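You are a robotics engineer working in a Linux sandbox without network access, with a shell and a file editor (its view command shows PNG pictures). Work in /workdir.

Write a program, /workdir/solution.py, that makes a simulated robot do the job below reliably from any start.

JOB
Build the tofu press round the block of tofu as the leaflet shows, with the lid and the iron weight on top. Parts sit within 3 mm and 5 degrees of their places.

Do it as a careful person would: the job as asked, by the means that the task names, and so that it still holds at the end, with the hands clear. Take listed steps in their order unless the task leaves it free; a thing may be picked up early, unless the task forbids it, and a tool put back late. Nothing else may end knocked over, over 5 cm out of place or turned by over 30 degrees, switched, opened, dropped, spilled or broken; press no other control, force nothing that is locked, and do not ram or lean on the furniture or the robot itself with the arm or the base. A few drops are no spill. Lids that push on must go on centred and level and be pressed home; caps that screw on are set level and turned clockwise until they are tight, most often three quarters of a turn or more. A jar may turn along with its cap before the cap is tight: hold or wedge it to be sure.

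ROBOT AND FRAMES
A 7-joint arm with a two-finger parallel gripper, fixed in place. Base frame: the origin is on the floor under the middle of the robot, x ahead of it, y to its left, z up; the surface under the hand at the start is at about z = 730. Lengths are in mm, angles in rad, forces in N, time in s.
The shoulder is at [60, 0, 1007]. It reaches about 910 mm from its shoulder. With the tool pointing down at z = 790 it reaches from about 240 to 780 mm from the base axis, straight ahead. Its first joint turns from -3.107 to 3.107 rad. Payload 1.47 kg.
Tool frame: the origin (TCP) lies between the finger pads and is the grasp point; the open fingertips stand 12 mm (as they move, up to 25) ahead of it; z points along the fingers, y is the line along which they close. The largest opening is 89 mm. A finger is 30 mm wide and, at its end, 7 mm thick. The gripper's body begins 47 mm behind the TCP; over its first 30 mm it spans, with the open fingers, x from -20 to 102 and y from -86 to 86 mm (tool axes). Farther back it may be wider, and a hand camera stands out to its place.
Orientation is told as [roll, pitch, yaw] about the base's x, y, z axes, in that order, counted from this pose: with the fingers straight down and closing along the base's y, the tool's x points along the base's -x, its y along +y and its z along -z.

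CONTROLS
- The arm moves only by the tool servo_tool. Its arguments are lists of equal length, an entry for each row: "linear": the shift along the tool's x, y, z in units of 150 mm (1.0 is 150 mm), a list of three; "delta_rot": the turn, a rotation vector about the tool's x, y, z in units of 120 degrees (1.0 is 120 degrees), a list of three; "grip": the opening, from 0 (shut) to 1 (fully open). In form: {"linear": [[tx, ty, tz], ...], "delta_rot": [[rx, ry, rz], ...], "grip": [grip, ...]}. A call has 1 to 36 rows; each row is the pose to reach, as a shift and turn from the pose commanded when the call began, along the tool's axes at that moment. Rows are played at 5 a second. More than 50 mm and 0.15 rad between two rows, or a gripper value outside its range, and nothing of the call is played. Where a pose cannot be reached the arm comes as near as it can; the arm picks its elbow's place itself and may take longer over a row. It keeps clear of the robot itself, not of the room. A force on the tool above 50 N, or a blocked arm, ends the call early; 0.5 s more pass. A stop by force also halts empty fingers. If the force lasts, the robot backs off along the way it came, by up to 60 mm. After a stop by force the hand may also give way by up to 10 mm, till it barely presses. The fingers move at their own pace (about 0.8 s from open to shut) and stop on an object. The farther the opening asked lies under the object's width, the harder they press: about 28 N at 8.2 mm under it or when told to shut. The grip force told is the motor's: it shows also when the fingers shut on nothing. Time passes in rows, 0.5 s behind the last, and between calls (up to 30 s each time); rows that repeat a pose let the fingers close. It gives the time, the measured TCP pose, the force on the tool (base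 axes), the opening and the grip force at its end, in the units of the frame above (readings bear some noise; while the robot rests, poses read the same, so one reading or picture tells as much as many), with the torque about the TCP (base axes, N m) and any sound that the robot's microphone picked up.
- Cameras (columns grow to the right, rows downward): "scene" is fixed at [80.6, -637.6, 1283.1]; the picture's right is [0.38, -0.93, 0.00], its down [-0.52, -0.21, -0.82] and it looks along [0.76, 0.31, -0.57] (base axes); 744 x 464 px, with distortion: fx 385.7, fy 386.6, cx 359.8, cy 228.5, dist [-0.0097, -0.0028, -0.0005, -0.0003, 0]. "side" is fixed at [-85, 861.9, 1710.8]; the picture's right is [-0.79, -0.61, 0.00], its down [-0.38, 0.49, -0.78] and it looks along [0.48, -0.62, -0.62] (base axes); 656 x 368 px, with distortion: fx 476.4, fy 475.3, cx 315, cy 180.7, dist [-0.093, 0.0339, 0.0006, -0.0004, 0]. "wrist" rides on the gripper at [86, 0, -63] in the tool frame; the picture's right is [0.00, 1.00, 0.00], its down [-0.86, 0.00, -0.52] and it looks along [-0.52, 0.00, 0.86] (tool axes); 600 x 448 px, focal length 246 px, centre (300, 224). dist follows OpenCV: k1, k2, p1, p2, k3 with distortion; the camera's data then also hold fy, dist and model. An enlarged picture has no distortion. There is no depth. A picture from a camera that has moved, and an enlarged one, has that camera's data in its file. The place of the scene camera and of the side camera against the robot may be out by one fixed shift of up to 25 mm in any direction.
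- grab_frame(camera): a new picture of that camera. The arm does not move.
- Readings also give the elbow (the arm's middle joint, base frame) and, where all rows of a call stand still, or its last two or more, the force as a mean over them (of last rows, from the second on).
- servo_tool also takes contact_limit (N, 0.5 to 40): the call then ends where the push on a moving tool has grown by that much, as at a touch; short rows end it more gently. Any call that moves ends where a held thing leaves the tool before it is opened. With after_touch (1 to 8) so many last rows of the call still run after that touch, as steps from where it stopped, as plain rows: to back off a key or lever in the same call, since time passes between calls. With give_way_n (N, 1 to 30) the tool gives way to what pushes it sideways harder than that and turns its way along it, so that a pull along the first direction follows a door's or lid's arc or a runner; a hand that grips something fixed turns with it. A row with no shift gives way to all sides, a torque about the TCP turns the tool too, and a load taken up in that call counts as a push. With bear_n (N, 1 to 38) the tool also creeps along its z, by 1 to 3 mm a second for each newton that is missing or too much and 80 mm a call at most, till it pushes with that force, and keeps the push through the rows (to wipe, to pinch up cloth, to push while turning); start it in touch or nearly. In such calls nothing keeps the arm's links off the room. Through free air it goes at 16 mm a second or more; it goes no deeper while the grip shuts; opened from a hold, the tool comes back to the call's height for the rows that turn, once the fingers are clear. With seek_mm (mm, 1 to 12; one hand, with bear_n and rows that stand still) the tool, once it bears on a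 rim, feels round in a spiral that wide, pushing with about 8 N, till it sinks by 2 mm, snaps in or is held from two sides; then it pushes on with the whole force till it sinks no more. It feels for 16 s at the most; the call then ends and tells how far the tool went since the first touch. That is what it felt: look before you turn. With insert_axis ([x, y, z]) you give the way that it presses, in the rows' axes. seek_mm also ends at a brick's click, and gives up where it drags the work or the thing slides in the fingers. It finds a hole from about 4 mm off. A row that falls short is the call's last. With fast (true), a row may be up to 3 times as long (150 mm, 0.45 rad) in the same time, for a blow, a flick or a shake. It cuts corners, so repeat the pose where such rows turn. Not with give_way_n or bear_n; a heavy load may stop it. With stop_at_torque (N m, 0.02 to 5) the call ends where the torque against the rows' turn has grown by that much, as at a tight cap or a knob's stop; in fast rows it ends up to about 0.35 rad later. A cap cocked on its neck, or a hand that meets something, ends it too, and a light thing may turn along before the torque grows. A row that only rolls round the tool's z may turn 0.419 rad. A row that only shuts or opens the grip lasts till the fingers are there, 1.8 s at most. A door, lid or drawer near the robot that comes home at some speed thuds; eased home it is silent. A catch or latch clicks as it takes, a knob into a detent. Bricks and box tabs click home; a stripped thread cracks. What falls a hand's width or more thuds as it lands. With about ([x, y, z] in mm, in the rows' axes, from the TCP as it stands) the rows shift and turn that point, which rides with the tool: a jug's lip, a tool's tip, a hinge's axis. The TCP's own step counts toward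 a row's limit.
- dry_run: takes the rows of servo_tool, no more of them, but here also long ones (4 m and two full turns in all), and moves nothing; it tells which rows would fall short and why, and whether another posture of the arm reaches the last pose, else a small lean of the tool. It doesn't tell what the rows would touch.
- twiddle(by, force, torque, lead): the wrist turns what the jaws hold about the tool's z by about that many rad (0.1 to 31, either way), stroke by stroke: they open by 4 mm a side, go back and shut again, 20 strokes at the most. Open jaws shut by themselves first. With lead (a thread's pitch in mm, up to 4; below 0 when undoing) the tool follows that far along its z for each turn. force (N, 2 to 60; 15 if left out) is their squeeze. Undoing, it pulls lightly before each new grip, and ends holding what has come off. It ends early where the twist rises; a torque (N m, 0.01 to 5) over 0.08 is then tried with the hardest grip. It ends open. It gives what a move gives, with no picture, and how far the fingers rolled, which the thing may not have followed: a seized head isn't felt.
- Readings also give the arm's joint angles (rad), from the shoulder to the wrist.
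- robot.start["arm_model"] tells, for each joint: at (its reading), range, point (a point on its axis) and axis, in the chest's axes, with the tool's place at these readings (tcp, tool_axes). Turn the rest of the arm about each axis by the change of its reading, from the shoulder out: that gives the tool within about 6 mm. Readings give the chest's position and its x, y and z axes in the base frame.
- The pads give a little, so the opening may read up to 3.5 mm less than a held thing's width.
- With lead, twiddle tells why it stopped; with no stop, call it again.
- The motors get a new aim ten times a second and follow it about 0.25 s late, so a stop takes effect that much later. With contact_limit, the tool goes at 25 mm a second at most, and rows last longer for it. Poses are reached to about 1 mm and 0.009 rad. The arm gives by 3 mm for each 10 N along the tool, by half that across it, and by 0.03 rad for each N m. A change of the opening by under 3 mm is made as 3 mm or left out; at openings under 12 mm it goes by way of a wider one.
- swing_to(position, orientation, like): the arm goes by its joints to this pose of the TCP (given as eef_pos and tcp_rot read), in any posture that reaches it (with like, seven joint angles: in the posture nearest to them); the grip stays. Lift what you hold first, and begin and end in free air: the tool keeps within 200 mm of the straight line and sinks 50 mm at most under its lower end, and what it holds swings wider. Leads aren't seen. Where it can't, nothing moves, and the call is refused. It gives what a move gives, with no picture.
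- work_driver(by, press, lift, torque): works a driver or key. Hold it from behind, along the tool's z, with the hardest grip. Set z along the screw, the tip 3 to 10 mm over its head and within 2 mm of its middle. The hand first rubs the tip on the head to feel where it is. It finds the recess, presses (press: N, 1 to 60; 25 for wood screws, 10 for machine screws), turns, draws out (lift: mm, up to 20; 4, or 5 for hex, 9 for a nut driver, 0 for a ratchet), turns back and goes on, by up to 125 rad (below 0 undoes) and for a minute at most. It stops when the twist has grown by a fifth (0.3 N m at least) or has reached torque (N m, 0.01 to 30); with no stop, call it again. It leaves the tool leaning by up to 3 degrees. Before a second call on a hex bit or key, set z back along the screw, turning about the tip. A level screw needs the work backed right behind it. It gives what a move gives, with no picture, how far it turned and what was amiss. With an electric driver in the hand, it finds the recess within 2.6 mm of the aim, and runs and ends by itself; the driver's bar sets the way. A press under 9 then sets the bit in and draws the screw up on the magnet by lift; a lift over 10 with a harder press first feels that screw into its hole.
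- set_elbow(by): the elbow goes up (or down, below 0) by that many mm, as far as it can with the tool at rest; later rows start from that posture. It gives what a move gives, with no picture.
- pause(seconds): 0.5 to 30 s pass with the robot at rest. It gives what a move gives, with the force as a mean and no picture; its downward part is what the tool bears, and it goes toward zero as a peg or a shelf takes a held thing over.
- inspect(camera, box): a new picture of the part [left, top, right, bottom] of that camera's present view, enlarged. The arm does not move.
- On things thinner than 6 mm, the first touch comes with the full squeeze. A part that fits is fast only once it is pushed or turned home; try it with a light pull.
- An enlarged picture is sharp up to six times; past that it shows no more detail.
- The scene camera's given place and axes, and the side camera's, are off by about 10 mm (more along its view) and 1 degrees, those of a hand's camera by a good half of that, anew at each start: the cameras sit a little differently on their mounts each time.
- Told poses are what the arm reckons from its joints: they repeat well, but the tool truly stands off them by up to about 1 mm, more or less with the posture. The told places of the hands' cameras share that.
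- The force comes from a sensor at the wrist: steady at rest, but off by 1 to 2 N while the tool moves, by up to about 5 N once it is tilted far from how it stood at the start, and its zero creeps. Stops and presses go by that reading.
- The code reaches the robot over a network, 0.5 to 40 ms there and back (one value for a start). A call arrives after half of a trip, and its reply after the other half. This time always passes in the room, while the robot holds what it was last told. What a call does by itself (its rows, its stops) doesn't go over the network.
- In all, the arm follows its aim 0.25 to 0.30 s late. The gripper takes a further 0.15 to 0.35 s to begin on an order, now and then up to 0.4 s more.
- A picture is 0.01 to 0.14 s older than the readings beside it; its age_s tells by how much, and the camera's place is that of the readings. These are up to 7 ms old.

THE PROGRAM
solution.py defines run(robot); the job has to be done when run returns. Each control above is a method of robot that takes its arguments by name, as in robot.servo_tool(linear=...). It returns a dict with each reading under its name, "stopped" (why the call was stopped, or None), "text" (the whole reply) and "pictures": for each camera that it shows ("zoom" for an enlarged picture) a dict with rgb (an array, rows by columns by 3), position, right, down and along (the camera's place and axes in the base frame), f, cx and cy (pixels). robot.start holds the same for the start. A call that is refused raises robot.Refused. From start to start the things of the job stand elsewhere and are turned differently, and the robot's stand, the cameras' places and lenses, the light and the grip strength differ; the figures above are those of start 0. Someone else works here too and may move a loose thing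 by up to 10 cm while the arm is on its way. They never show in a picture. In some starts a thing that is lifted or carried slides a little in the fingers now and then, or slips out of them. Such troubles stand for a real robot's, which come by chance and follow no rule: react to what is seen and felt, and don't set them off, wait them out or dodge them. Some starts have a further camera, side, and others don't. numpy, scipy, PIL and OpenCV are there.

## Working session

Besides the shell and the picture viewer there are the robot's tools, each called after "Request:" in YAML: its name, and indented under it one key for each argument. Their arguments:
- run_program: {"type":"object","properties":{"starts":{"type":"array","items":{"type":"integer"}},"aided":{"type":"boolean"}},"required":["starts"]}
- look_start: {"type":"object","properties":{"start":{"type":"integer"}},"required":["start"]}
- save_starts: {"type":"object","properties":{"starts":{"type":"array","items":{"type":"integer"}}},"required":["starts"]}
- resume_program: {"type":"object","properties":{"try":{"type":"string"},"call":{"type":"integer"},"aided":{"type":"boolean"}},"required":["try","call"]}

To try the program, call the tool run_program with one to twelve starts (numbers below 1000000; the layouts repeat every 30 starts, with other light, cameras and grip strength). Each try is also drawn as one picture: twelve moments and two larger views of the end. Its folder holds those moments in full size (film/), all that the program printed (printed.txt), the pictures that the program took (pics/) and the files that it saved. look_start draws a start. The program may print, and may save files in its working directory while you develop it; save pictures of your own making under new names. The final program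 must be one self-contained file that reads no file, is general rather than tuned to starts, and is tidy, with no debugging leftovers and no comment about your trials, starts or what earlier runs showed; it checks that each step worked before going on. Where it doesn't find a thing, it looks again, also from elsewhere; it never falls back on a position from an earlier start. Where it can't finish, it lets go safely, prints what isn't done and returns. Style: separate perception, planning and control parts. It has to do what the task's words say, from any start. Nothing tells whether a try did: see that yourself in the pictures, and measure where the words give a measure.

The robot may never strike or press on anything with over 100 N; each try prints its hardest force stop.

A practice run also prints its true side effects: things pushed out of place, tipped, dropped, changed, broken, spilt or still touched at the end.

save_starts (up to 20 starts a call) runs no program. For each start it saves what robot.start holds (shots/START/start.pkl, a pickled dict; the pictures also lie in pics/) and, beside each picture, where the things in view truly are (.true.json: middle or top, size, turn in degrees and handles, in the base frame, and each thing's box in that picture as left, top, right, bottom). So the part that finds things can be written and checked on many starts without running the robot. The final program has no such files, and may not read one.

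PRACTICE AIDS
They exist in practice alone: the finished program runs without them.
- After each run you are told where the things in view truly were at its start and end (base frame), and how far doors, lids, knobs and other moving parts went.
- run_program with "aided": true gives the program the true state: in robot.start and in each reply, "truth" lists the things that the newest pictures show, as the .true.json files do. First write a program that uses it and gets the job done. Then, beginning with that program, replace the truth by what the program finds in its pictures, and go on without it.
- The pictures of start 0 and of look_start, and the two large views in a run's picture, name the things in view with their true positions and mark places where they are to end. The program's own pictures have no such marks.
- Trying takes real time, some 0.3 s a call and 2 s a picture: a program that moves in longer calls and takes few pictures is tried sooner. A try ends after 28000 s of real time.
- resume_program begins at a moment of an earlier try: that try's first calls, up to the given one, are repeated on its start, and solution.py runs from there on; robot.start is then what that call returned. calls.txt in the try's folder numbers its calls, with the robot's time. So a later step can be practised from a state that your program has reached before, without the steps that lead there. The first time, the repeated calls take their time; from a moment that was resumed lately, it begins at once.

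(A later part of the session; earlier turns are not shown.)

```bash
cd /workdir && ./lg 026_start5 "^> take tofu insert" 80 | cut -c1-260; sed -n '170,197p' runs/026_start5/log.txt | cut -c1-250
```

```text
> take tofu insert w56.0 grasp (11.11 0.00 -14.97 | 0.00 55.00 0.00)(0.00 0.00 0.00 | 0.00 0.00 0.00) spare 7 [839.86 -362.97 777.03] yaw 124.33 tilt 0.26
   #37 r26  t77.4 pos [ 777.  -273.   830.1] F [0. 0. 0.] w 88.4 gf 0.1   err (-0.39 1.02 0.49 | -0.08 -0.10 -0.12)
   TRUTH firm tofu block [900.0, -305.0, 754.0] 121.0 tilt 0
  fit52 track tofu sc 0.08 n 92 [839.88 -358.92 782.00] yaw 127.56 tilt 0.72 d (3.32 -2.28 4.99 | -0.40 0.55 3.23) 
! Trouble in take the tofu is not where it was
> recover tofu
   #40 r10 cl10.0 t81.2 pos [ 759.1 -245.6  853.2] F [ 0.3 -0.4 -0.3] w 88.4 gf 0.0   err (-0.10 0.18 0.29 | 0.01 -0.07 -0.02)
> take_stock tofu
> views_round tofu
   #41 r9  t83.6 pos [ 758.6 -245.2  949.3] F [ 0.  -0.3 -0.4] w 88.4 gf 0.1   err (-0.67 0.32 -0.11 | 0.04 -0.17 -0.08)
   #42 r14  t87.0 pos [ 649.4 -283.9 1032.3] F [0.4 0.1 0. ] w 14.0 gf 0.0   err (-0.46 -0.06 0.27 | 0.07 -0.16 -0.08)
   #45 r15  t92.0 pos [ 654.7 -276.7 1032.4] F [ 0.2 -0.1 -0.4] w 14.0 gf 0.2   err (0.07 0.02 0.16 | -0.17 -0.06 0.05)
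   #48 r15  t96.8 pos [ 657.8 -268.5 1031.8] F [ 0.3  0.  -0.2] w 14.0 gf 0.0   err (-0.17 -0.25 0.76 | -0.06 -0.10 0.11)
  fit53 track tofu sc 0.11 n 183 [839.18 -364.67 776.72] yaw 125.95 tilt 6.69 d (-1.01 1.52 -0.31 | -0.83 -6.82 1.59) 
  fit54 track lid sc 0.66 n 171 [745.56 -132.72 741.41] yaw 41.14 tilt 0.16 d (-0.53 0.34 0.48 | 0.08 0.19 0.54) 
  fit55 track lid sc 0.66 n 171 [745.58 -132.71 741.33] yaw 41.10 tilt 0.02 d (-0.51 0.34 0.40 | 0.01 0.02 0.50) 
> find_missing tofu
  fit56 search tofu sc 0.93 n 155 [900.34 -304.40 777.70] yaw 121.28 tilt 0.46 d (-2.72 -1.87 -3.74 | -0.24 0.40 1.28) 
  fit62 track tofu sc 0.94 n 155 [900.38 -304.45 777.67] yaw 121.33 tilt 0.40 d (-0.07 -0.01 -0.03 | -0.01 -0.08 0.05) 
> take tofu drag w67.9 grasp (39.24 7.88 -3.84 | -24.32 49.12 -11.34)(0.00 0.00 0.00 | 0.00 0.00 0.00) spare 13 [900.38 -304.45 777.67] yaw 121.33 tilt 0.40
   #51 r36  t107.0 pos [ 679.6 -182.9  953.7] F [ 0.2 -0.5 -0.1] w 88.9 gf 0.0   err (-0.45 0.23 1.15 | -0.08 0.11 -0.03)
   #52 r7  t109.0 pos [ 795.6 -214.   842. ] F [ 0.  -0.2 -0.2] w 88.9 gf 0.0   err (-0.18 0.30 0.23 | -0.08 0.11 -0.03)
  fit63 track tofu sc 0.99 n 85 [901.85 -305.04 777.00] yaw 121.30 tilt 0.15 d (-1.26 -0.94 -0.68 | 0.18 -0.19 -0.02) true [900.0, -305.0, 754.0] 121.0 top 778.0
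   #55 r5  t111.8 pos [ 841.8 -250.7  801.6] F [ 0.1 -0.4 -0.2] w 88.9 gf 0.1   err (0.10 0.84 0.24 | 0.06 0.27 0.04)
  fit64 track tofu sc 0.99 n 85 [901.42 -304.71 776.96] yaw 121.34 tilt 0.20 d (0.51 0.20 -0.04 | -0.08 -0.01 0.04) true [900.0, -305.0, 754.0] 121.0 top 778.0
   #58 r12 cl3.0 t116.0 pos [ 873.3 -275.4  772.1] F [ 0.2 -0.5 -0.4] w 88.9 gf 0.0   err (-0.72 0.97 0.32 | -0.20 -0.11 -0.06)
   #59 r2  t117.3 pos [ 873.9 -274.7  774.1] F [ 0.2 -0.2  2.5] w 61.9 gf 2.5   err (0.36 -0.94 -0.89 | -0.15 0.01 -0.12)
> drag tofu
   #60 r21 cl8.0 t119.4 pos [ 845.8 -270.3  775.5] F [-0.2  0.4  1.8] w 61.9 gf 2.3 stopped in row 6: the held thing left the tool  err (56.11 -18.48 78.73 | -21.06 13.47 17.74)
   #61 r2  t121.0 pos [ 845.7 -270.4  776.2] F [ 0.1 -0.4 -0.1] w 88.9 gf 0.1   err (0.54 -0.18 -0.43 | 0.00 0.00 0.00)
   #62 r9 cl8.0 t123.4 pos [ 824.6 -258.3  793.1] F [ 0.2 -0.4 -0.4] w 88.9 gf 0.2   err (0.29 -0.31 -0.05 | -0.08 0.05 0.07)
   #63 r4  t124.7 pos [ 824.2 -258.3  837.6] F [ 0.3 -0.3 -0.6] w 88.9 gf 0.0   err (-0.20 0.26 -0.04 | -0.09 -0.01 -0.02)
> take tofu drag w64.4 grasp (37.70 3.30 -7.69 | -14.38 39.77 -5.24)(0.00 0.00 0.00 | 0.00 0.00 0.00) spare 25 [877.82 -295.51 778.48] yaw 130.69 tilt 0.35
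   #64 r5  t128.9 pos [ 780.4 -225.9  858.8] F [ 0.  -0.7 -0.5] w 88.9 gf 0.0   err (-0.64 0.85 -0.45 | -0.14 -0.11 0.28)
   TRUTH firm tofu block [881.0, -298.0, 754.0] 133.0 tilt 0
  fit65 track tofu sc 0.99 n 85 [882.82 -298.02 776.81] yaw 132.78 tilt 0.14 d (-5.15 -2.14 -1.71 | 0.24 -0.17 2.09) true [881.0, -298.0, 754.0] 133.0 top 778.0
   #67 r5  t132.5 pos [ 826.3 -256.2  807.9] F [ 0.4 -0.5 -0.4] w 88.9 gf 0.1   err (1.82 -0.82 -0.46 | -0.05 -0.06 0.09)
  fit66 track tofu sc 0.98 n 78 [882.50 -297.77 776.87] yaw 132.77 tilt 0.22 d (0.39 0.06 0.07 | 0.10 0.02 -0.01) true [881.0, -298.0, 754.0] 133.0 top 778.0
   #70 r12 cl3.0 t137.5 pos [ 854.4 -272.3  770.5] F [ 0.3 -0.3 -0.4] w 88.9 gf 0.0   err (0.73 -0.58 -0.73 | 0.09 -0.11 0.06)
   #71 r2  t139.7 pos [ 854.7 -271.7  770.7] F [ 0.  -0.3  0.7] w 56.4 gf 17.9   err (0.39 -1.09 -0.73 | -0.14 -0.11 -0.04)
> drag tofu
   #72 r19 cl8.0 t141.0 pos [ 851.4 -269.2  772.5] F [0.6 0.9 2. ] w 55.1 gf 14.9 stopped in row 2: the held thing left the tool  err (85.58 -28.69 79.09 | -12.09 5.06 14.29)
   #73 r2  t142.5 pos [ 851.5 -269.2  772.6] F [ 0.1 -0.6 -0.1] w 88.9 gf 0.0   err (0.10 -0.10 -0.02 | 0.11 -0.00 -0.00)
   #74 r8 cl8.0 t144.8 pos [ 834.3 -258.8  794.5] F [ 0.3 -0.4 -0.4] w 88.9 gf 0.1   err (-0.20 -0.44 0.26 | 0.11 -0.11 0.04)
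   #75 r4  t146.2 pos [ 834.3 -259.5  839.4] F [ 0.3 -0.3 -0.3] w 88.9 gf 0.1   err (0.26 0.16 0.51 | -0.03 -0.08 0.03)
> take tofu drag w64.4 grasp (37.70 3.30 -7.69 | -14.38 39.77 -5.24)(0.00 0.00 0.00 | 0.00 0.00 0.00) spare 25 [879.48 -294.96 778.73] yaw 133.38 tilt 0.36
   #76 r5  t149.8 pos [ 780.2 -230.   859.4] F [ 0.3 -0.5 -0.3] w 88.9 gf 0.1   err (-0.16 0.60 0.12 | 0.09 0.00 0.03)
  fit67 track tofu sc 0.98 n 85 [884.26 -298.19 776.88] yaw 132.93 tilt 0.24 d (-5.62 -1.25 -1.87 | -0.19 -0.02 -0.46) true [883.0, -298.0, 754.0] 133.0 top 778.0
   #79 r5  t152.6 pos [ 827.2 -257.1  805.3] F [ 0.3 -0.6  0.1] w 88.9 gf 0.1   err (0.36 0.54 1.35 | 0.20 -0.19 0.16)
  fit68 track tofu sc 0.98 n 78 [884.23 -298.01 776.94] yaw 133.01 tilt 0.13 d (0.16 -0.11 0.07 | 0.01 -0.13 0.08) true [883.0, -298.0, 754.0] 133.0 top 778.0
   #82 r12 cl3.0 t156.8 pos [ 856.1 -272.1  769.5] F [ 0.2 -0.1 -0.3] w 88.9 gf 0.0   err (-0.38 -0.70 -0.07 | 0.18 -0.04 0.20)
   #83 r2  t159.1 pos [ 856.1 -272.4  770.3] F [-1.3  1.1  1.8] w 58.0 gf 3.5   err (0.41 -0.53 -0.55 | 0.07 -0.02 0.00)
> drag tofu
   #84 r19 cl8.0 t159.6 pos [ 853.9 -272.4  770.2] F [ 1.2 -0.1  1.4] w 58.0 gf 2.8 stopped in row 1: the held thing left the tool  err (86.15 -25.92 81.62 | -12.14 5.14 14.28)
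   #85 r2  t161.2 pos [ 854.  -272.4  770.3] F [ 0.4 -0.2 -0.1] w 88.9 gf 0.1   err (0.10 -0.10 -0.02 | 0.00 0.00 0.00)
   #86 r9 cl8.0 t163.5 pos [ 836.8 -262.3  792.5] F [ 0.3 -0.4 -0.2] w 88.9 gf 0.0   err (0.19 -0.52 0.14 | 0.00 0.00 0.00)
   #87 r4  t164.9 pos [ 836.4 -262.4  837.1] F [ 0.2 -0.4 -0.2] w 88.9 gf 0.1   err (-0.20 0.06 0.20 | 0.00 0.00 0.00)
> take tofu drag w64.4 grasp (37.70 3.30 -7.69 | -14.38 39.77 -5.24)(0.00 0.00 0.00 | 0.00 0.00 0.00) spare 21 [882.28 -297.72 776.90] yaw 133.57 tilt 0.28
   #88 r5  t168.9 pos [ 782.7 -233.   857.7] F [ 0.1 -0.6 -0.2] w 88.9 gf 0.2   err (-0.39 0.52 -0.05 | 0.16 0.00 0.14)
  fit69 track tofu sc 0.99 n 85 [883.71 -298.35 777.18] yaw 133.33 tilt 0.18 d (-1.44 -0.60 0.28 | -0.15 -0.01 -0.23) true [882.0, -298.0, 754.0] 133.0 top 778.0
   #91 r5  t171.7 pos [ 826.  -257.7  806.1] F [ 0.2 -0.1 -0.2] w 88.9 gf 0.0   err (0.42 0.72 0.79 | 0.09 -0.08 -0.21)
  fit70 track tofu sc 0.98 n 78 [883.44 -298.22 776.91] yaw 133.39 tilt 0.08 d (0.28 0.11 -0.27 | 0.01 -0.12 0.06) true [882.0, -298.0, 754.0] 133.0 top 778.0
   #94 r12 cl3.0 t175.9 pos [ 854.4 -273.4  769.4] F [ 0.2 -0.5 -0.3] w 88.9 gf 0.1   err (-0.22 0.47 -0.21 | -0.16 -0.03 -0.07)
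   #95 r2  t178.5 pos [ 854.5 -272.2  771. ] F [ 0.8 -0.2  1.3] w 52.8 gf 10.3 stopped in row 2: the held thing left the tool  err (0.07 -0.93 -1.68 | -0.16 -0.02 -0.38)
   #96 r2  t180.1 pos [ 855.2 -272.1  770.1] F [ 0.6  0.2 -0.2] w 58.0 gf 2.8   err (-0.34 -0.33 1.04 | 0.01 -0.03 -0.08)
> drag tofu
   #97 r19 cl8.0 t185.8 pos [ 736.  -242.8  770.2] F [ 2.8 -0.6  3.4] w 59.5 gf 5.4   err (0.82 -0.10 0.61 | 0.28 0.41 -0.13)
   #98 r2  t188.2 pos [ 735.8 -242.6  770.2] F [ 0.1 -0.4  0. ] w 88.9 gf 0.1   err (0.39 -0.16 0.30 | 0.21 0.26 -0.23)
   #99 r9 cl8.0 t190.5 pos [ 716.  -239.3  792.1] F [ 0.4 -0.1 -0.1] w 88.9 gf 0.0   err (0.32 -0.03 0.59 | 0.29 -0.10 -0.06)
   #100 r4  t191.9 pos [ 715.8 -239.3  836.7] F [ 0.2 -0.3 -0.3] w 88.9 gf 0.1   err (-0.14 0.17 0.61 | 0.13 -0.20 -0.05)
> take tofu insert w56.0 grasp (8.48 0.00 -14.49 | 0.00 10.00 0.00)(0.00 0.00 0.00 | 0.00 0.00 0.00) spare 20 [771.54 -257.63 777.31] yaw 153.57 tilt 0.49
   #101 r8  t194.1 pos [ 743.7 -245.3  879.7] F [ 0.2 -0.3 -0.1] w 88.9 gf 0.2   err (-0.37 0.99 1.30 | -0.15 0.05 0.46)
   TRUTH firm tofu block [785.0, -258.0, 754.0] 161.0 tilt 0
  fit71 track tofu sc 0.99 n 76 [785.74 -257.66 776.69] yaw 160.91 tilt 0.36 d (-12.72 -6.29 -0.74 | 0.35 -0.35 7.34) true [785.0, -258.0, 754.0] 161.0 top 778.0
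   #104 r5  t197.1 pos [ 769.5 -252.5  811.5] F [ 0.1 -0.4 -0.2] w 88.9 gf 0.1   err (0.32 0.42 0.24 | 0.01 -0.16 0.13)
  fit72 track tofu sc 0.99 n 76 [785.54 -257.83 776.54] yaw 160.95 tilt 0.09 d (0.13 0.22 -0.15 | -0.25 -0.17 0.04) true [785.0, -258.0, 754.0] 161.0 top 778.0
   #107 r13 cl3.0 t201.4 pos [ 777.8 -255.5  762.5] F [ 0.3 -0.4 -0.2] w 88.9 gf 0.1   err (0.60 0.11 -0.07 | -0.24 0.01 0.13)
   #108 r2  t203.0 pos [ 777.9 -255.2  763.3] F [0.9 0.5 1.4] w 50.7 gf 3.5   err (0.58 -0.23 -0.84 | -0.18 0.06 0.10)
   #109 r10  t205.7 pos [ 771.5 -253.4  880.6] F [ 0.4 -0.2 -3.1] w 50.4 gf 3.1   err (-0.34 0.21 0.72 | -0.18 0.00 0.10)
   TRUTH firm tofu block [778.0, -256.0, 871.0] 161.0 tilt 0
> seat long board
   #153 servo rows 21 {'contact_limit': 10.0} t270.8 pos [428.5   5.7 833.9] F [-1.7  1.7  1. ] w 9.1 gf 20.6 stopped in row 20: the force on the tool changed by as much as was asked; the commanded pose now lies on the row's line, as far along as the
   TRUTH long mould board [429.0, 4.0, 791.0] 120.0 tilt 2
  fit92 track_held long board sc 0.84 n 125 [428.88 5.37 820.42] yaw 119.62 tilt 2.67 d (0.01 0.03 1.27 | 0.13 2.80 -0.09) true [429.0, 4.0, 791.0] 120.0 top 833.0
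   #156 servo rows 5 {'contact_limit': 15.0} t273.6 pos [429.9   1.1 844.2] F [ 0.2 -0.3 -0.7] w 8.8 gf 21.5   err (1.96 0.66 -0.21 | 0.33 0.14 0.01)
  fit93 track_held long board sc 0.85 n 124 [429.85 1.69 829.41] yaw 119.84 tilt 0.18 d (0.07 0.09 0.01 | 0.10 -0.14 0.01) true [430.0, 1.0, 800.0] 120.0 top 840.0
   #159 servo rows 21 {'contact_limit': 10.0} t278.5 pos [428.6   1.3 836. ] F [ 0.9  0.6 -0.9] w 9.1 gf 21.3 stopped in row 16: the force on the tool changed by as much as was asked; the commanded pose now lies on the row's line, as far along as the
  fit94 track_held long board sc 0.84 n 134 [429.04 1.69 820.74] yaw 119.80 tilt 1.62 d (0.78 0.11 -0.30 | 0.05 1.57 -0.01) true [430.0, 0.0, 793.0] 120.0 top 834.0
   #162 servo rows 4 {'contact_limit': 15.0} t281.1 pos [430.3   1.4 844.6] F [ 0.1 -0.4 -0.8] w 9.1 gf 20.9   err (0.71 0.29 -0.33 | -0.17 -0.04 -0.08)
  fit95 track_held long board sc 0.84 n 124 [430.16 2.39 829.40] yaw 119.76 tilt 0.37 d (0.13 0.08 -0.16 | 0.02 -0.18 -0.03) true [430.0, 2.0, 801.0] 120.0 top 840.0
   #165 servo rows 21 {'contact_limit': 10.0} t285.7 pos [432.2   1.8 837.9] F [-0.3  0.1  0.4] w 8.8 gf 20.8 stopped in row 14: the force on the tool changed by as much as was asked; the commanded pose now lies on the row's line, as far along as the
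  fit96 track_held long board sc 0.85 n 127 [432.09 2.73 823.29] yaw 119.80 tilt 0.44 d (-0.04 0.12 0.18 | 0.13 0.25 0.07) true [431.0, 2.0, 795.0] 120.0 top 834.0
   #168 servo rows 4 {'contact_limit': 15.0} t288.3 pos [430.4   2.2 844.3] F [ 0.1 -0.4 -0.7] w 8.8 gf 20.8   err (-0.00 -0.23 -0.00 | -0.25 0.04 -0.16)
  fit97 track_held long board sc 0.85 n 127 [429.81 3.07 828.96] yaw 119.89 tilt 0.40 d (0.02 0.15 -0.08 | 0.14 -0.07 0.11) true [429.0, 3.0, 801.0] 120.0 top 840.0
   #171 servo rows 21 {'contact_limit': 10.0} t294.1 pos [429.3   3.4 832.8] F [-1.   1.9  1. ] w 9.1 gf 20.1 stopped in row 20: the force on the tool changed by as much as was asked; the commanded pose now lies on the row's line, as far along as the
  fit98 track_held long board sc 0.80 n 131 [428.81 4.66 818.93] yaw 120.15 tilt 2.31 d (0.55 0.13 0.72 | 0.05 2.50 -0.09) true [429.0, 4.0, 790.0] 120.0 top 833.0
   #174 servo rows 5 {'contact_limit': 15.0} t297.0 pos [432.1   0.4 843.9] F [ 0.4 -0.3 -0.8] w 9.1 gf 20.6   err (1.18 -0.74 -0.47 | -0.22 0.35 -0.52)
  fit99 track_held long board sc 0.81 n 135 [431.57 1.47 828.93] yaw 120.28 tilt 0.56 d (-0.07 0.05 0.08 | 0.07 0.05 -0.05) true [431.0, 2.0, 801.0] 120.0 top 841.0
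   #177 servo rows 21 {'contact_limit': 10.0} t302.4 pos [430.6   2.6 833. ] F [-1.   0.9  0.4] w 8.8 gf 21.1 stopped in row 18: the force on the tool changed by as much as was asked; the commanded pose now lies on the row's line, as far along as the
  fit100 track_held long board sc 0.82 n 121 [429.72 3.54 819.13] yaw 119.39 tilt 2.24 d (0.44 0.02 0.48 | 0.15 2.11 0.06) true [429.0, 3.0, 792.0] 119.0 top 834.0
   #180 servo rows 5 {'contact_limit': 15.0} t305.2 pos [431.6  -1.3 843.3] F [ 0.2 -0.2 -0.6] w 8.8 gf 21.3   err (1.48 0.41 -0.58 | 0.56 -0.07 -0.26)
  fit101 track_held long board sc 0.78 n 129 [430.73 0.34 828.32] yaw 120.01 tilt 0.46 d (-0.05 0.11 0.08 | 0.11 0.09 0.19) true [430.0, 1.0, 801.0] 120.0 top 840.0
   #183 servo rows 21 {'contact_limit': 10.0} t311.3 pos [430.6   0.2 829. ] F [ 0.2 -0.2 -0.4] w 9.1 gf 21.0 stopped in row 21: the force on the tool changed by as much as was asked; the commanded pose now lies on the row's line, as far along as the
  fit102 track_held long board sc 0.80 n 138 [430.07 1.99 814.39] yaw 119.87 tilt 0.47 d (0.00 0.07 0.04 | 0.11 0.13 0.05) true [429.0, 3.0, 788.0] 120.0 top 827.0
  HOME seat long board True (-0.01 0.20 0.27 | -0.49 0.10 0.13)
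   #186 servo rows 2  t313.9 pos [430.5  -0.3 829.4] F [0.  0.1 0.6] w 21.3 gf 0.1   err (0.34 0.34 -0.46 | -0.12 -0.00 0.01)
   #187 servo rows 9 {'contact_limit': 8.0} t316.3 pos [432.5  -3.9 858.6] F [ 0.2 -0.1 -0.3] w 21.3 gf 0.0   err (-0.08 0.12 0.06 | -0.01 -0.00 0.01)
   #188 servo rows 4  t317.7 pos [432.2  -4.3 903.6] F [ 0.3 -0.3 -0.6] w 21.3 gf 0.0   err (0.13 0.55 0.01 | -0.12 -0.00 0.00)
```

```bash
cd /workdir && sed -n '122,170p;214,262p' runs/026_start5/log.txt | sed 's/stopped in row \([0-9]*\): the force on the tool changed.*got/TOUCH\1/' | cut -c1-230; ls runs/026_start5; cat runs/026_start5/printed.txt
```

```text
> insert tofu
   #112 servo rows 18  t211.2 pos [393.7  -9.1 861. ] F [ 0.4 -0.4 -3. ] w 50.4 gf 3.1   err (0.63 0.59 -0.45 | -0.08 -0.15 0.06)
   TRUTH firm tofu block [398.0, -16.0, 852.0] 120.0 tilt 0
  fit74 track_press press sc 0.93 n 54 [397.84 -14.72 754.96] yaw 119.67 tilt 0.02 d (0.20 -0.07 -0.48 | 0.00 -0.02 -0.01) true [397.0, -15.0, 743.0] 120.0 top 756.0
   #115 servo rows 8 {'contact_limit': 3.0} t214.6 pos [393.8  -8.3 834.8] F [ 0.  -0.3 -3. ] w 50.4 gf 3.2   err (0.04 0.18 0.18 | -0.12 -0.24 -0.07)
   TRUTH firm tofu block [398.0, -15.0, 826.0] 120.0 tilt 0
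  fit75 track_held tofu sc 0.86 n 77 [395.08 -9.96 822.49] yaw 119.89 tilt 0.36 d (0.01 0.14 -0.08 | -0.19 -0.04 0.17) true [398.0, -15.0, 826.0] 120.0 top 850.0
  fit76 track_press press sc 0.92 n 36 [397.42 -14.64 755.37] yaw 119.68 tilt 0.01 d (0.28 0.32 0.41 | -0.01 0.02 0.01) true [397.0, -15.0, 743.0] 120.0 top 756.0
   #119 servo rows 9 {'contact_limit': 3.0} t218.2 pos [393.6  -7.9 802.6] F [ 0.  -0.3 -3.2] w 50.4 gf 2.6   err (-0.07 -0.07 -0.20 | 0.28 0.21 -0.15)
   TRUTH firm tofu block [397.0, -15.0, 794.0] 120.0 tilt 0
  fit77 track_held tofu sc 0.95 n 77 [394.98 -9.87 790.39] yaw 119.85 tilt 0.37 d (-0.00 0.14 -0.03 | -0.21 0.04 0.19) true [397.0, -15.0, 794.0] 120.0 top 818.0
  fit78 track_press press sc 0.90 n 48 [397.69 -14.76 755.50] yaw 119.63 tilt 0.01 d (-0.25 -0.17 0.13 | -0.01 -0.01 -0.05) true [397.0, -15.0, 743.0] 120.0 top 756.0
> seat tofu
   #123 servo rows 19 {'contact_limit': 2.0} t224.0 pos [393.6  -8.2 789.2] F [ 0.1 -0.1 -3. ] w 50.4 gf 3.4 TOUCH19  err (0.27 0.03 -1.14 | 0.21 0.15 -0.10)
   TRUTH firm tofu block [397.0, -15.0, 780.0] 120.0 tilt 0
  fit79 track_held tofu sc 0.95 n 85 [395.15 -10.09 776.79] yaw 119.75 tilt 0.17 d (0.02 0.04 -0.04 | -0.04 -0.15 0.07) true [397.0, -15.0, 780.0] 120.0 top 804.0
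  HOME seat tofu True (-0.22 -0.11 -1.19 | -0.15 0.05 0.12)
   #126 servo rows 2  t226.8 pos [393.6  -8.3 789.3] F [ 0.  -0.2  0. ] w 68.4 gf 0.0   err (0.11 0.05 -0.11 | 0.04 -0.06 0.11)
   #127 servo rows 8 {'contact_limit': 8.0} t229.0 pos [391.2  -3.7 819.3] F [ 0.1 -0.2 -0.4] w 68.4 gf 0.1   err (0.24 -0.18 -0.56 | 0.06 -0.00 -0.00)
   #128 servo rows 4  t230.5 pos [391.1  -3.9 864. ] F [ 0.3 -0.5 -0.3] w 68.4 gf 0.0   err (0.25 0.05 -0.10 | 0.04 -0.00 -0.00)
> check tofu
  fit80 track_press press sc 0.82 n 192 [398.16 -15.37 754.89] yaw 119.69 tilt 0.28 d (-0.75 -0.10 -0.60 | 0.14 -0.24 0.06) true [397.0, -15.0, 743.0] 120.0 top 756.0
  fit81 astray tofu sc 0.98 n 76 [398.48 -15.57 802.60] yaw 119.71 tilt 0.66 d (-0.13 -0.07 -0.29 | 0.05 -0.39 0.01) true [397.0, -15.0, 780.0] 120.0 top 804.0
  HOME astray tofu True (0.03 -0.05 -0.29 | 0.05 -0.39 0.01)
> take long board insert w9.0 grasp (0.00 0.00 6.82 | 0.00 0.00 0.00)(0.00 0.00 0.00 | 0.00 0.00 0.00) spare 56 [678.48 247.41 814.70] yaw -106.29 tilt 0.00
   #131 servo rows 24  t239.2 pos [680.3 246.1 940.7] F [ 0.2  0.3 -0.5] w 36.4 gf 0.0   err (-0.57 2.32 1.01 | 0.25 0.10 0.23)
  fit82 track long board sc 0.93 n 135 [678.72 247.19 815.09] yaw -106.28 tilt 0.34 d (0.15 0.29 0.39 | 0.09 0.33 0.01) true [678.0, 247.0, 777.0] -106.0 top 816.0
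  fit83 track long board sc 0.93 n 135 [678.67 247.16 814.62] yaw -106.29 tilt 0.02 d (0.19 0.25 -0.08 | 0.02 0.01 0.00) true [678.0, 247.0, 777.0] -106.0 top 816.0
   #134 servo rows 5  t242.1 pos [678.7 246.7 871.5] F [ 0.2  0.  -0.2] w 36.4 gf 0.0   err (-0.25 0.46 0.10 | 0.27 0.09 0.23)
  fit84 track long board sc 0.94 n 130 [678.38 247.15 814.94] yaw -106.38 tilt 0.31 d (0.09 -0.28 0.32 | 0.04 0.29 -0.09) true [678.0, 247.0, 777.0] -106.0 top 816.0
  fit85 track long board sc 0.94 n 130 [678.36 247.13 814.67] yaw -106.36 tilt 0.05 d (0.12 -0.30 0.06 | 0.02 0.05 -0.07) true [678.0, 247.0, 777.0] -106.0 top 816.0
   #137 servo rows 12 {'contact_limit': 3.0} t246.3 pos [678.3 246.2 821.4] F [ 0.  -0.3 -0.1] w 36.4 gf 0.1   err (-0.75 0.55 0.19 | 0.27 0.05 0.16)
   #138 servo rows 2  t247.8 pos [678.3 246.2 821.3] F [ 0.  -0.1 -0.2] w 9.1 gf 21.2   err (-0.56 0.42 0.24 | 0.20 0.04 0.12)
   #139 servo rows 10  t250.4 pos [678.7 246.5 932.7] F [ 0.1 -0.2 -0.6] w 8.8 gf 20.8   err (-0.16 0.71 -0.31 | 0.20 0.04 0.12)
   TRUTH long mould board [678.0, 247.0, 888.0] -107.0 tilt 1
  fit86 track_held long board sc 0.87 n 123 [678.82 246.18 916.92] yaw -106.49 tilt 0.27 d (0.23 -0.05 -0.34 | 0.01 -0.04 0.04) true [678.0, 247.0, 888.0] -107.0 top 927.0
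> insert long board
   #142 servo rows 24  t257.0 pos [429.8   2.6 926.3] F [ 0.3 -0.2 -0.8] w 8.8 gf 20.9   err (0.46 -0.12 0.48 | 0.01 -0.10 -0.26)
   TRUTH long mould board [430.0, 2.0, 882.0] 120.0 tilt 0
  fit87 track_press press sc 0.81 n 125 [398.05 -15.03 754.46] yaw 119.69 tilt 0.18 d (0.34 -0.07 -0.43 | 0.05 0.21 -0.01) true [397.0, -15.0, 743.0] 120.0 top 756.0
   #145 servo rows 8 {'contact_limit': 3.0} t260.4 pos [430.    2.7 901.4] F [ 0.3 -0.3 -0.7] w 8.8 gf 21.0   err (1.14 -0.23 -0.09 | 0.07 0.20 0.25)
   TRUTH long mould board [430.0, 2.0, 857.0] 119.0 tilt 0
  fit88 track_held long board sc 0.77 n 121 [430.50 2.74 886.45] yaw 119.51 tilt 0.09 d (0.13 0.08 -0.19 | 0.03 -0.16 0.08) true [430.0, 2.0, 857.0] 119.0 top 897.0
  fit89 track_press press sc 0.83 n 122 [398.04 -14.98 754.68] yaw 119.70 tilt 0.20 d (0.05 -0.02 0.22 | 0.01 -0.04 0.01) true [397.0, -15.0, 743.0] 120.0 top 756.0
   #149 servo rows 14 {'contact_limit': 3.0} t265.1 pos [429.8   3.4 845.4] F [ 0.2 -0.4 -0.7] w 8.8 gf 20.7   err (0.33 -0.26 0.32 | 0.06 0.08 0.22)
   TRUTH long mould board [430.0, 2.0, 802.0] 119.0 tilt 0
  fit90 track_held long board sc 0.85 n 122 [430.17 3.29 830.97] yaw 119.42 tilt 0.16 d (-0.10 0.02 0.22 | 0.08 0.15 -0.01) true [430.0, 2.0, 802.0] 119.0 top 841.0
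  fit91 track_press press sc 0.82 n 118 [398.03 -14.93 754.52] yaw 119.74 tilt 0.15 d (0.06 -0.02 -0.16 | -0.04 0.08 0.04) true [397.0, -15.0, 743.0] 120.0 top 756.0
> seat long board
> insert long board
   #202 servo rows 24  t344.1 pos [365.5 -31.9 927.9] F [ 0.4  0.3 -0.9] w 8.8 gf 20.8   err (0.33 -0.39 -0.27 | -0.34 0.13 0.19)
   TRUTH long mould board [366.0, -34.0, 883.0] 120.0 tilt 0
  fit110 track_press press sc 0.73 n 240 [398.19 -15.33 754.47] yaw 119.73 tilt 0.05 d (-0.36 -0.20 -0.46 | -0.05 0.11 -0.07) true [397.0, -15.0, 743.0] 120.0 top 756.0
   #205 servo rows 8 {'contact_limit': 3.0} t347.5 pos [365.6 -32.1 902.8] F [ 0.3  0.  -0.8] w 8.8 gf 21.0   err (0.42 -0.24 -0.64 | 0.03 -0.21 0.01)
   TRUTH long mould board [366.0, -34.0, 858.0] 120.0 tilt 0
  fit111 track_held long board sc 0.70 n 112 [366.88 -33.68 888.61] yaw 119.63 tilt 0.47 d (-0.33 0.04 0.78 | 0.05 0.58 0.02) true [366.0, -34.0, 858.0] 120.0 top 897.0
  fit123 track_press press sc 0.73 n 220 [398.11 -15.41 754.17] yaw 119.73 tilt 0.15 d (-0.03 0.11 -0.30 | 0.06 0.08 0.00) true [397.0, -15.0, 743.0] 120.0 top 756.0
   #209 servo rows 14 {'contact_limit': 3.0} t350.7 pos [365.6 -32.1 887.8] F [ 0.2 -0.1 -1.1] w 8.8 gf 21.0 TOUCH6  err (4.15 -0.17 -42.50 | 0.05 0.29 0.08)
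   #210 servo rows 4  t352.1 pos [365.1 -32.2 933.4] F [ 0.3 -0.1 -1. ] w 8.8 gf 21.0   err (-0.12 0.48 -0.50 | 0.00 0.11 -0.00)
  fit124 track_held long board sc 0.65 n 111 [365.65 -32.93 917.86] yaw 119.69 tilt 0.88 d (0.64 0.09 -0.30 | 0.14 0.43 0.08) true [366.0, -34.0, 889.0] 120.0 top 929.0
   #213 servo rows 3  t354.7 pos [365.3 -32.5 925.9] F [ 0.4  0.1 -0.7] w 8.8 gf 21.0   err (0.05 0.28 0.50 | -0.15 0.33 0.07)
  fit136 track_press press sc 0.74 n 236 [398.11 -15.28 754.36] yaw 119.73 tilt 0.11 d (0.11 -0.07 0.19 | -0.03 -0.03 -0.00) true [397.0, -15.0, 743.0] 120.0 top 756.0
   #216 servo rows 7 {'contact_limit': 3.0} t357.9 pos [365.7 -32.1 901.2] F [ 0.3  0.  -0.8] w 8.8 gf 20.6   err (-0.04 -0.27 0.39 | -0.07 0.35 0.05)
  fit137 track_held long board sc 0.65 n 116 [366.94 -33.96 888.24] yaw 119.62 tilt 1.84 d (-0.83 0.05 1.84 | 0.08 1.41 -0.00) true [366.0, -34.0, 857.0] 120.0 top 897.0
  fit149 track_press press sc 0.71 n 216 [397.80 -15.30 754.43] yaw 119.75 tilt 0.09 d (0.14 0.28 0.07 | -0.02 -0.00 0.02) true [397.0, -15.0, 743.0] 120.0 top 756.0
   #220 servo rows 3 {'contact_limit': 3.0} t360.6 pos [364.8 -32.  899.8] F [ 0.2  0.  -0.9] w 8.8 gf 20.3   err (0.06 0.15 0.08 | 0.10 0.16 -0.36)
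  fit150 track_held long board sc 0.68 n 112 [364.90 -32.02 882.71] yaw 120.22 tilt 1.48 d (1.05 0.13 -1.94 | 0.07 -1.72 0.12) true [365.0, -32.0, 855.0] 120.0 top 896.0
  fit162 track_press press sc 0.72 n 221 [397.75 -15.48 754.45] yaw 119.72 tilt 0.08 d (-0.14 0.14 0.02 | 0.01 -0.02 -0.02) true [397.0, -15.0, 743.0] 120.0 top 756.0
   #224 servo rows 3 {'contact_limit': 3.0} t363.2 pos [365.3 -32.3 901.6] F [ 0.1 -0.1 -1. ] w 8.8 gf 21.0   err (-0.14 -0.16 0.24 | -0.01 0.07 0.01)
  fit163 track_held long board sc 0.68 n 111 [366.17 -33.52 886.27] yaw 119.60 tilt 0.19 d (-0.04 0.03 -0.19 | 0.09 0.07 0.01) true [366.0, -34.0, 857.0] 120.0 top 897.0
  fit175 track_press press sc 0.72 n 218 [397.81 -15.33 754.34] yaw 119.75 tilt 0.09 d (0.11 -0.12 -0.11 | 0.02 -0.01 0.02) true [397.0, -15.0, 743.0] 120.0 top 756.0
   #228 servo rows 14 {'contact_limit': 3.0} t368.1 pos [365.2 -32.8 845.9] F [ 0.2 -0.1 -0.7] w 8.8 gf 20.9   err (0.34 0.21 0.09 | -0.03 0.04 0.15)
   TRUTH long mould board [366.0, -34.0, 801.0] 120.0 tilt 0
  fit176 track_held long board sc 0.82 n 111 [366.12 -33.60 830.88] yaw 119.61 tilt 0.32 d (-0.03 0.03 0.16 | 0.07 0.14 0.04) true [366.0, -34.0, 801.0] 120.0 top 841.0
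  fit177 track_press press sc 0.68 n 195 [397.69 -15.41 754.48] yaw 119.89 tilt 0.02 d (-0.01 0.14 0.14 | -0.06 -0.05 0.14) true [397.0, -15.0, 743.0] 120.0 top 756.0
> seat long board
   #232 servo rows 21 {'contact_limit': 10.0} t373.7 pos [364.7 -31.3 835.1] F [-0.5  0.6 -0.1] w 9.1 gf 21.0 TOUCH19  err (-0.52 -0.21 -5.74 | -0.22 -0.14 -0.23)
   TRUTH long mould board [366.0, -33.0, 791.0] 120.0 tilt 2
  fit178 track_held long board sc 0.86 n 135 [365.68 -31.79 820.74] yaw 119.88 tilt 2.28 d (0.46 -0.04 0.65 | 0.06 2.22 -0.08) true [366.0, -33.0, 791.0] 120.0 top 834.0
   #235 servo rows 5 {'contact_limit': 15.0} t376.5 pos [365.7 -34.  845.3] F [ 0.1  0.  -1. ] w 9.1 gf 20.6   err (0.38 0.07 -0.01 | 0.02 0.40 -0.02)
  fit179 track_held long board sc 0.81 n 138 [366.33 -34.58 830.10] yaw 119.98 tilt 0.27 d (0.04 0.02 0.01 | 0.06 -0.10 -0.05) true [366.0, -35.0, 801.0] 120.0 top 841.0
   #238 servo rows 21 {'contact_limit': 10.0} t381.8 pos [364.9 -33.5 835.6] F [ 1.   0.4 -1.1] w 9.1 gf 20.4 TOUCH18  err (0.18 -0.61 -6.83 | 0.35 0.30 0.16)
  fit180 track_held long board sc 0.86 n 144 [365.64 -34.03 821.16] yaw 119.71 tilt 2.12 d (0.37 0.04 0.39 | 0.08 1.75 -0.06) true [365.0, -35.0, 792.0] 120.0 top 834.0
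   #241 servo rows 4 {'contact_limit': 15.0} t384.4 pos [365.7 -35.6 845. ] F [ 0.2  0.  -1. ] w 8.8 gf 20.9   err (0.94 0.96 -0.10 | -0.35 -0.20 0.02)
  fit181 track_held long board sc 0.81 n 124 [365.89 -35.62 829.76] yaw 119.95 tilt 0.39 d (0.07 0.04 -0.30 | -0.01 -0.10 -0.02) true [365.0, -35.0, 801.0] 120.0 top 841.0
   #244 servo rows 21 {'contact_limit': 10.0} t389.6 pos [367.1 -33.6 836.8] F [-0.1 -0.2 -0.5] w 9.1 gf 21.3 TOUCH17  err (-0.51 0.26 -8.13 | -0.34 0.03 -0.26)
  fit182 track_held long board sc 0.83 n 125 [367.62 -34.31 823.04] yaw 120.27 tilt 0.56 d (0.16 0.01 0.38 | 0.11 1.18 0.03) true [367.0, -34.0, 794.0] 120.0 top 834.0
   #247 servo rows 4 {'contact_limit': 15.0} t392.2 pos [366.2 -35.9 844.3] F [ 0.2  0.  -0.9] w 8.8 gf 21.0   err (0.96 0.66 0.47 | 0.21 -0.32 0.40)
  fit183 track_held long board sc 0.79 n 125 [366.45 -35.61 829.44] yaw 119.62 tilt 0.40 d (-0.03 0.03 0.11 | 0.07 -0.00 0.07) true [365.0, -35.0, 801.0] 120.0 top 840.0
   #250 servo rows 21 {'contact_limit': 10.0} t397.1 pos [366.7 -36.  837.5] F [ 0.9  0.6 -1.2] w 9.1 gf 20.8 TOUCH16  err (0.78 -0.12 -9.35 | 0.44 0.02 0.38)
  fit184 track_held long board sc 0.78 n 134 [367.11 -36.55 823.40] yaw 120.18 tilt 1.49 d (-0.45 0.14 1.20 | 0.01 1.79 -0.14) true [366.0, -36.0, 794.0] 120.0 top 834.0
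   #253 servo rows 4 {'contact_limit': 15.0} t399.7 pos [365.8 -34.6 843.9] F [ 0.2 -0.1 -1. ] w 9.1 gf 20.6   err (-0.37 0.52 -0.42 | -0.11 -0.09 -0.30)
  fit185 track_held long board sc 0.75 n 132 [365.75 -34.59 829.08] yaw 120.36 tilt 0.14 d (-0.15 0.15 0.22 | 0.08 0.16 0.02) true [365.0, -33.0, 801.0] 120.0 top 841.0
   #256 servo rows 22 {'contact_limit': 10.0} t405.9 pos [366.4 -34.9 830.1] F [-0.7  1.4  7. ] w 8.8 gf 21.1   err (0.27 0.33 -3.37 | 0.02 0.08 -0.35)
   #257 servo rows 4 {'contact_limit': 5.0} t407.4 pos [366.6 -34.9 830.1] F [ 0.3  0.  -0.3] w 8.8 gf 21.2 TOUCH4  err (0.19 0.07 -5.03 | -0.10 -0.06 -0.26)
  fit186 track_held long board sc 0.76 n 131 [366.02 -34.56 814.82] yaw 119.78 tilt 0.24 d (0.50 0.14 -0.30 | 0.11 0.33 0.12) true [365.0, -34.0, 787.0] 120.0 top 827.0
  HOME seat long board True (-0.40 0.56 0.55 | 0.07 0.19 -0.11)
   #260 servo rows 2  t410.0 pos [365.7 -34.5 830.5] F [ 0.2  0.  -0.5] w 21.3 gf 0.1   err (-0.80 0.59 -0.34 | -0.40 -0.17 0.00)
calls.txt
film
film.png
log.pkl
log.txt
pics
printed.txt
solution.py
Trying again: the tofu is not where it was.
Done: the press is built, with the lid and the weight on top.
```

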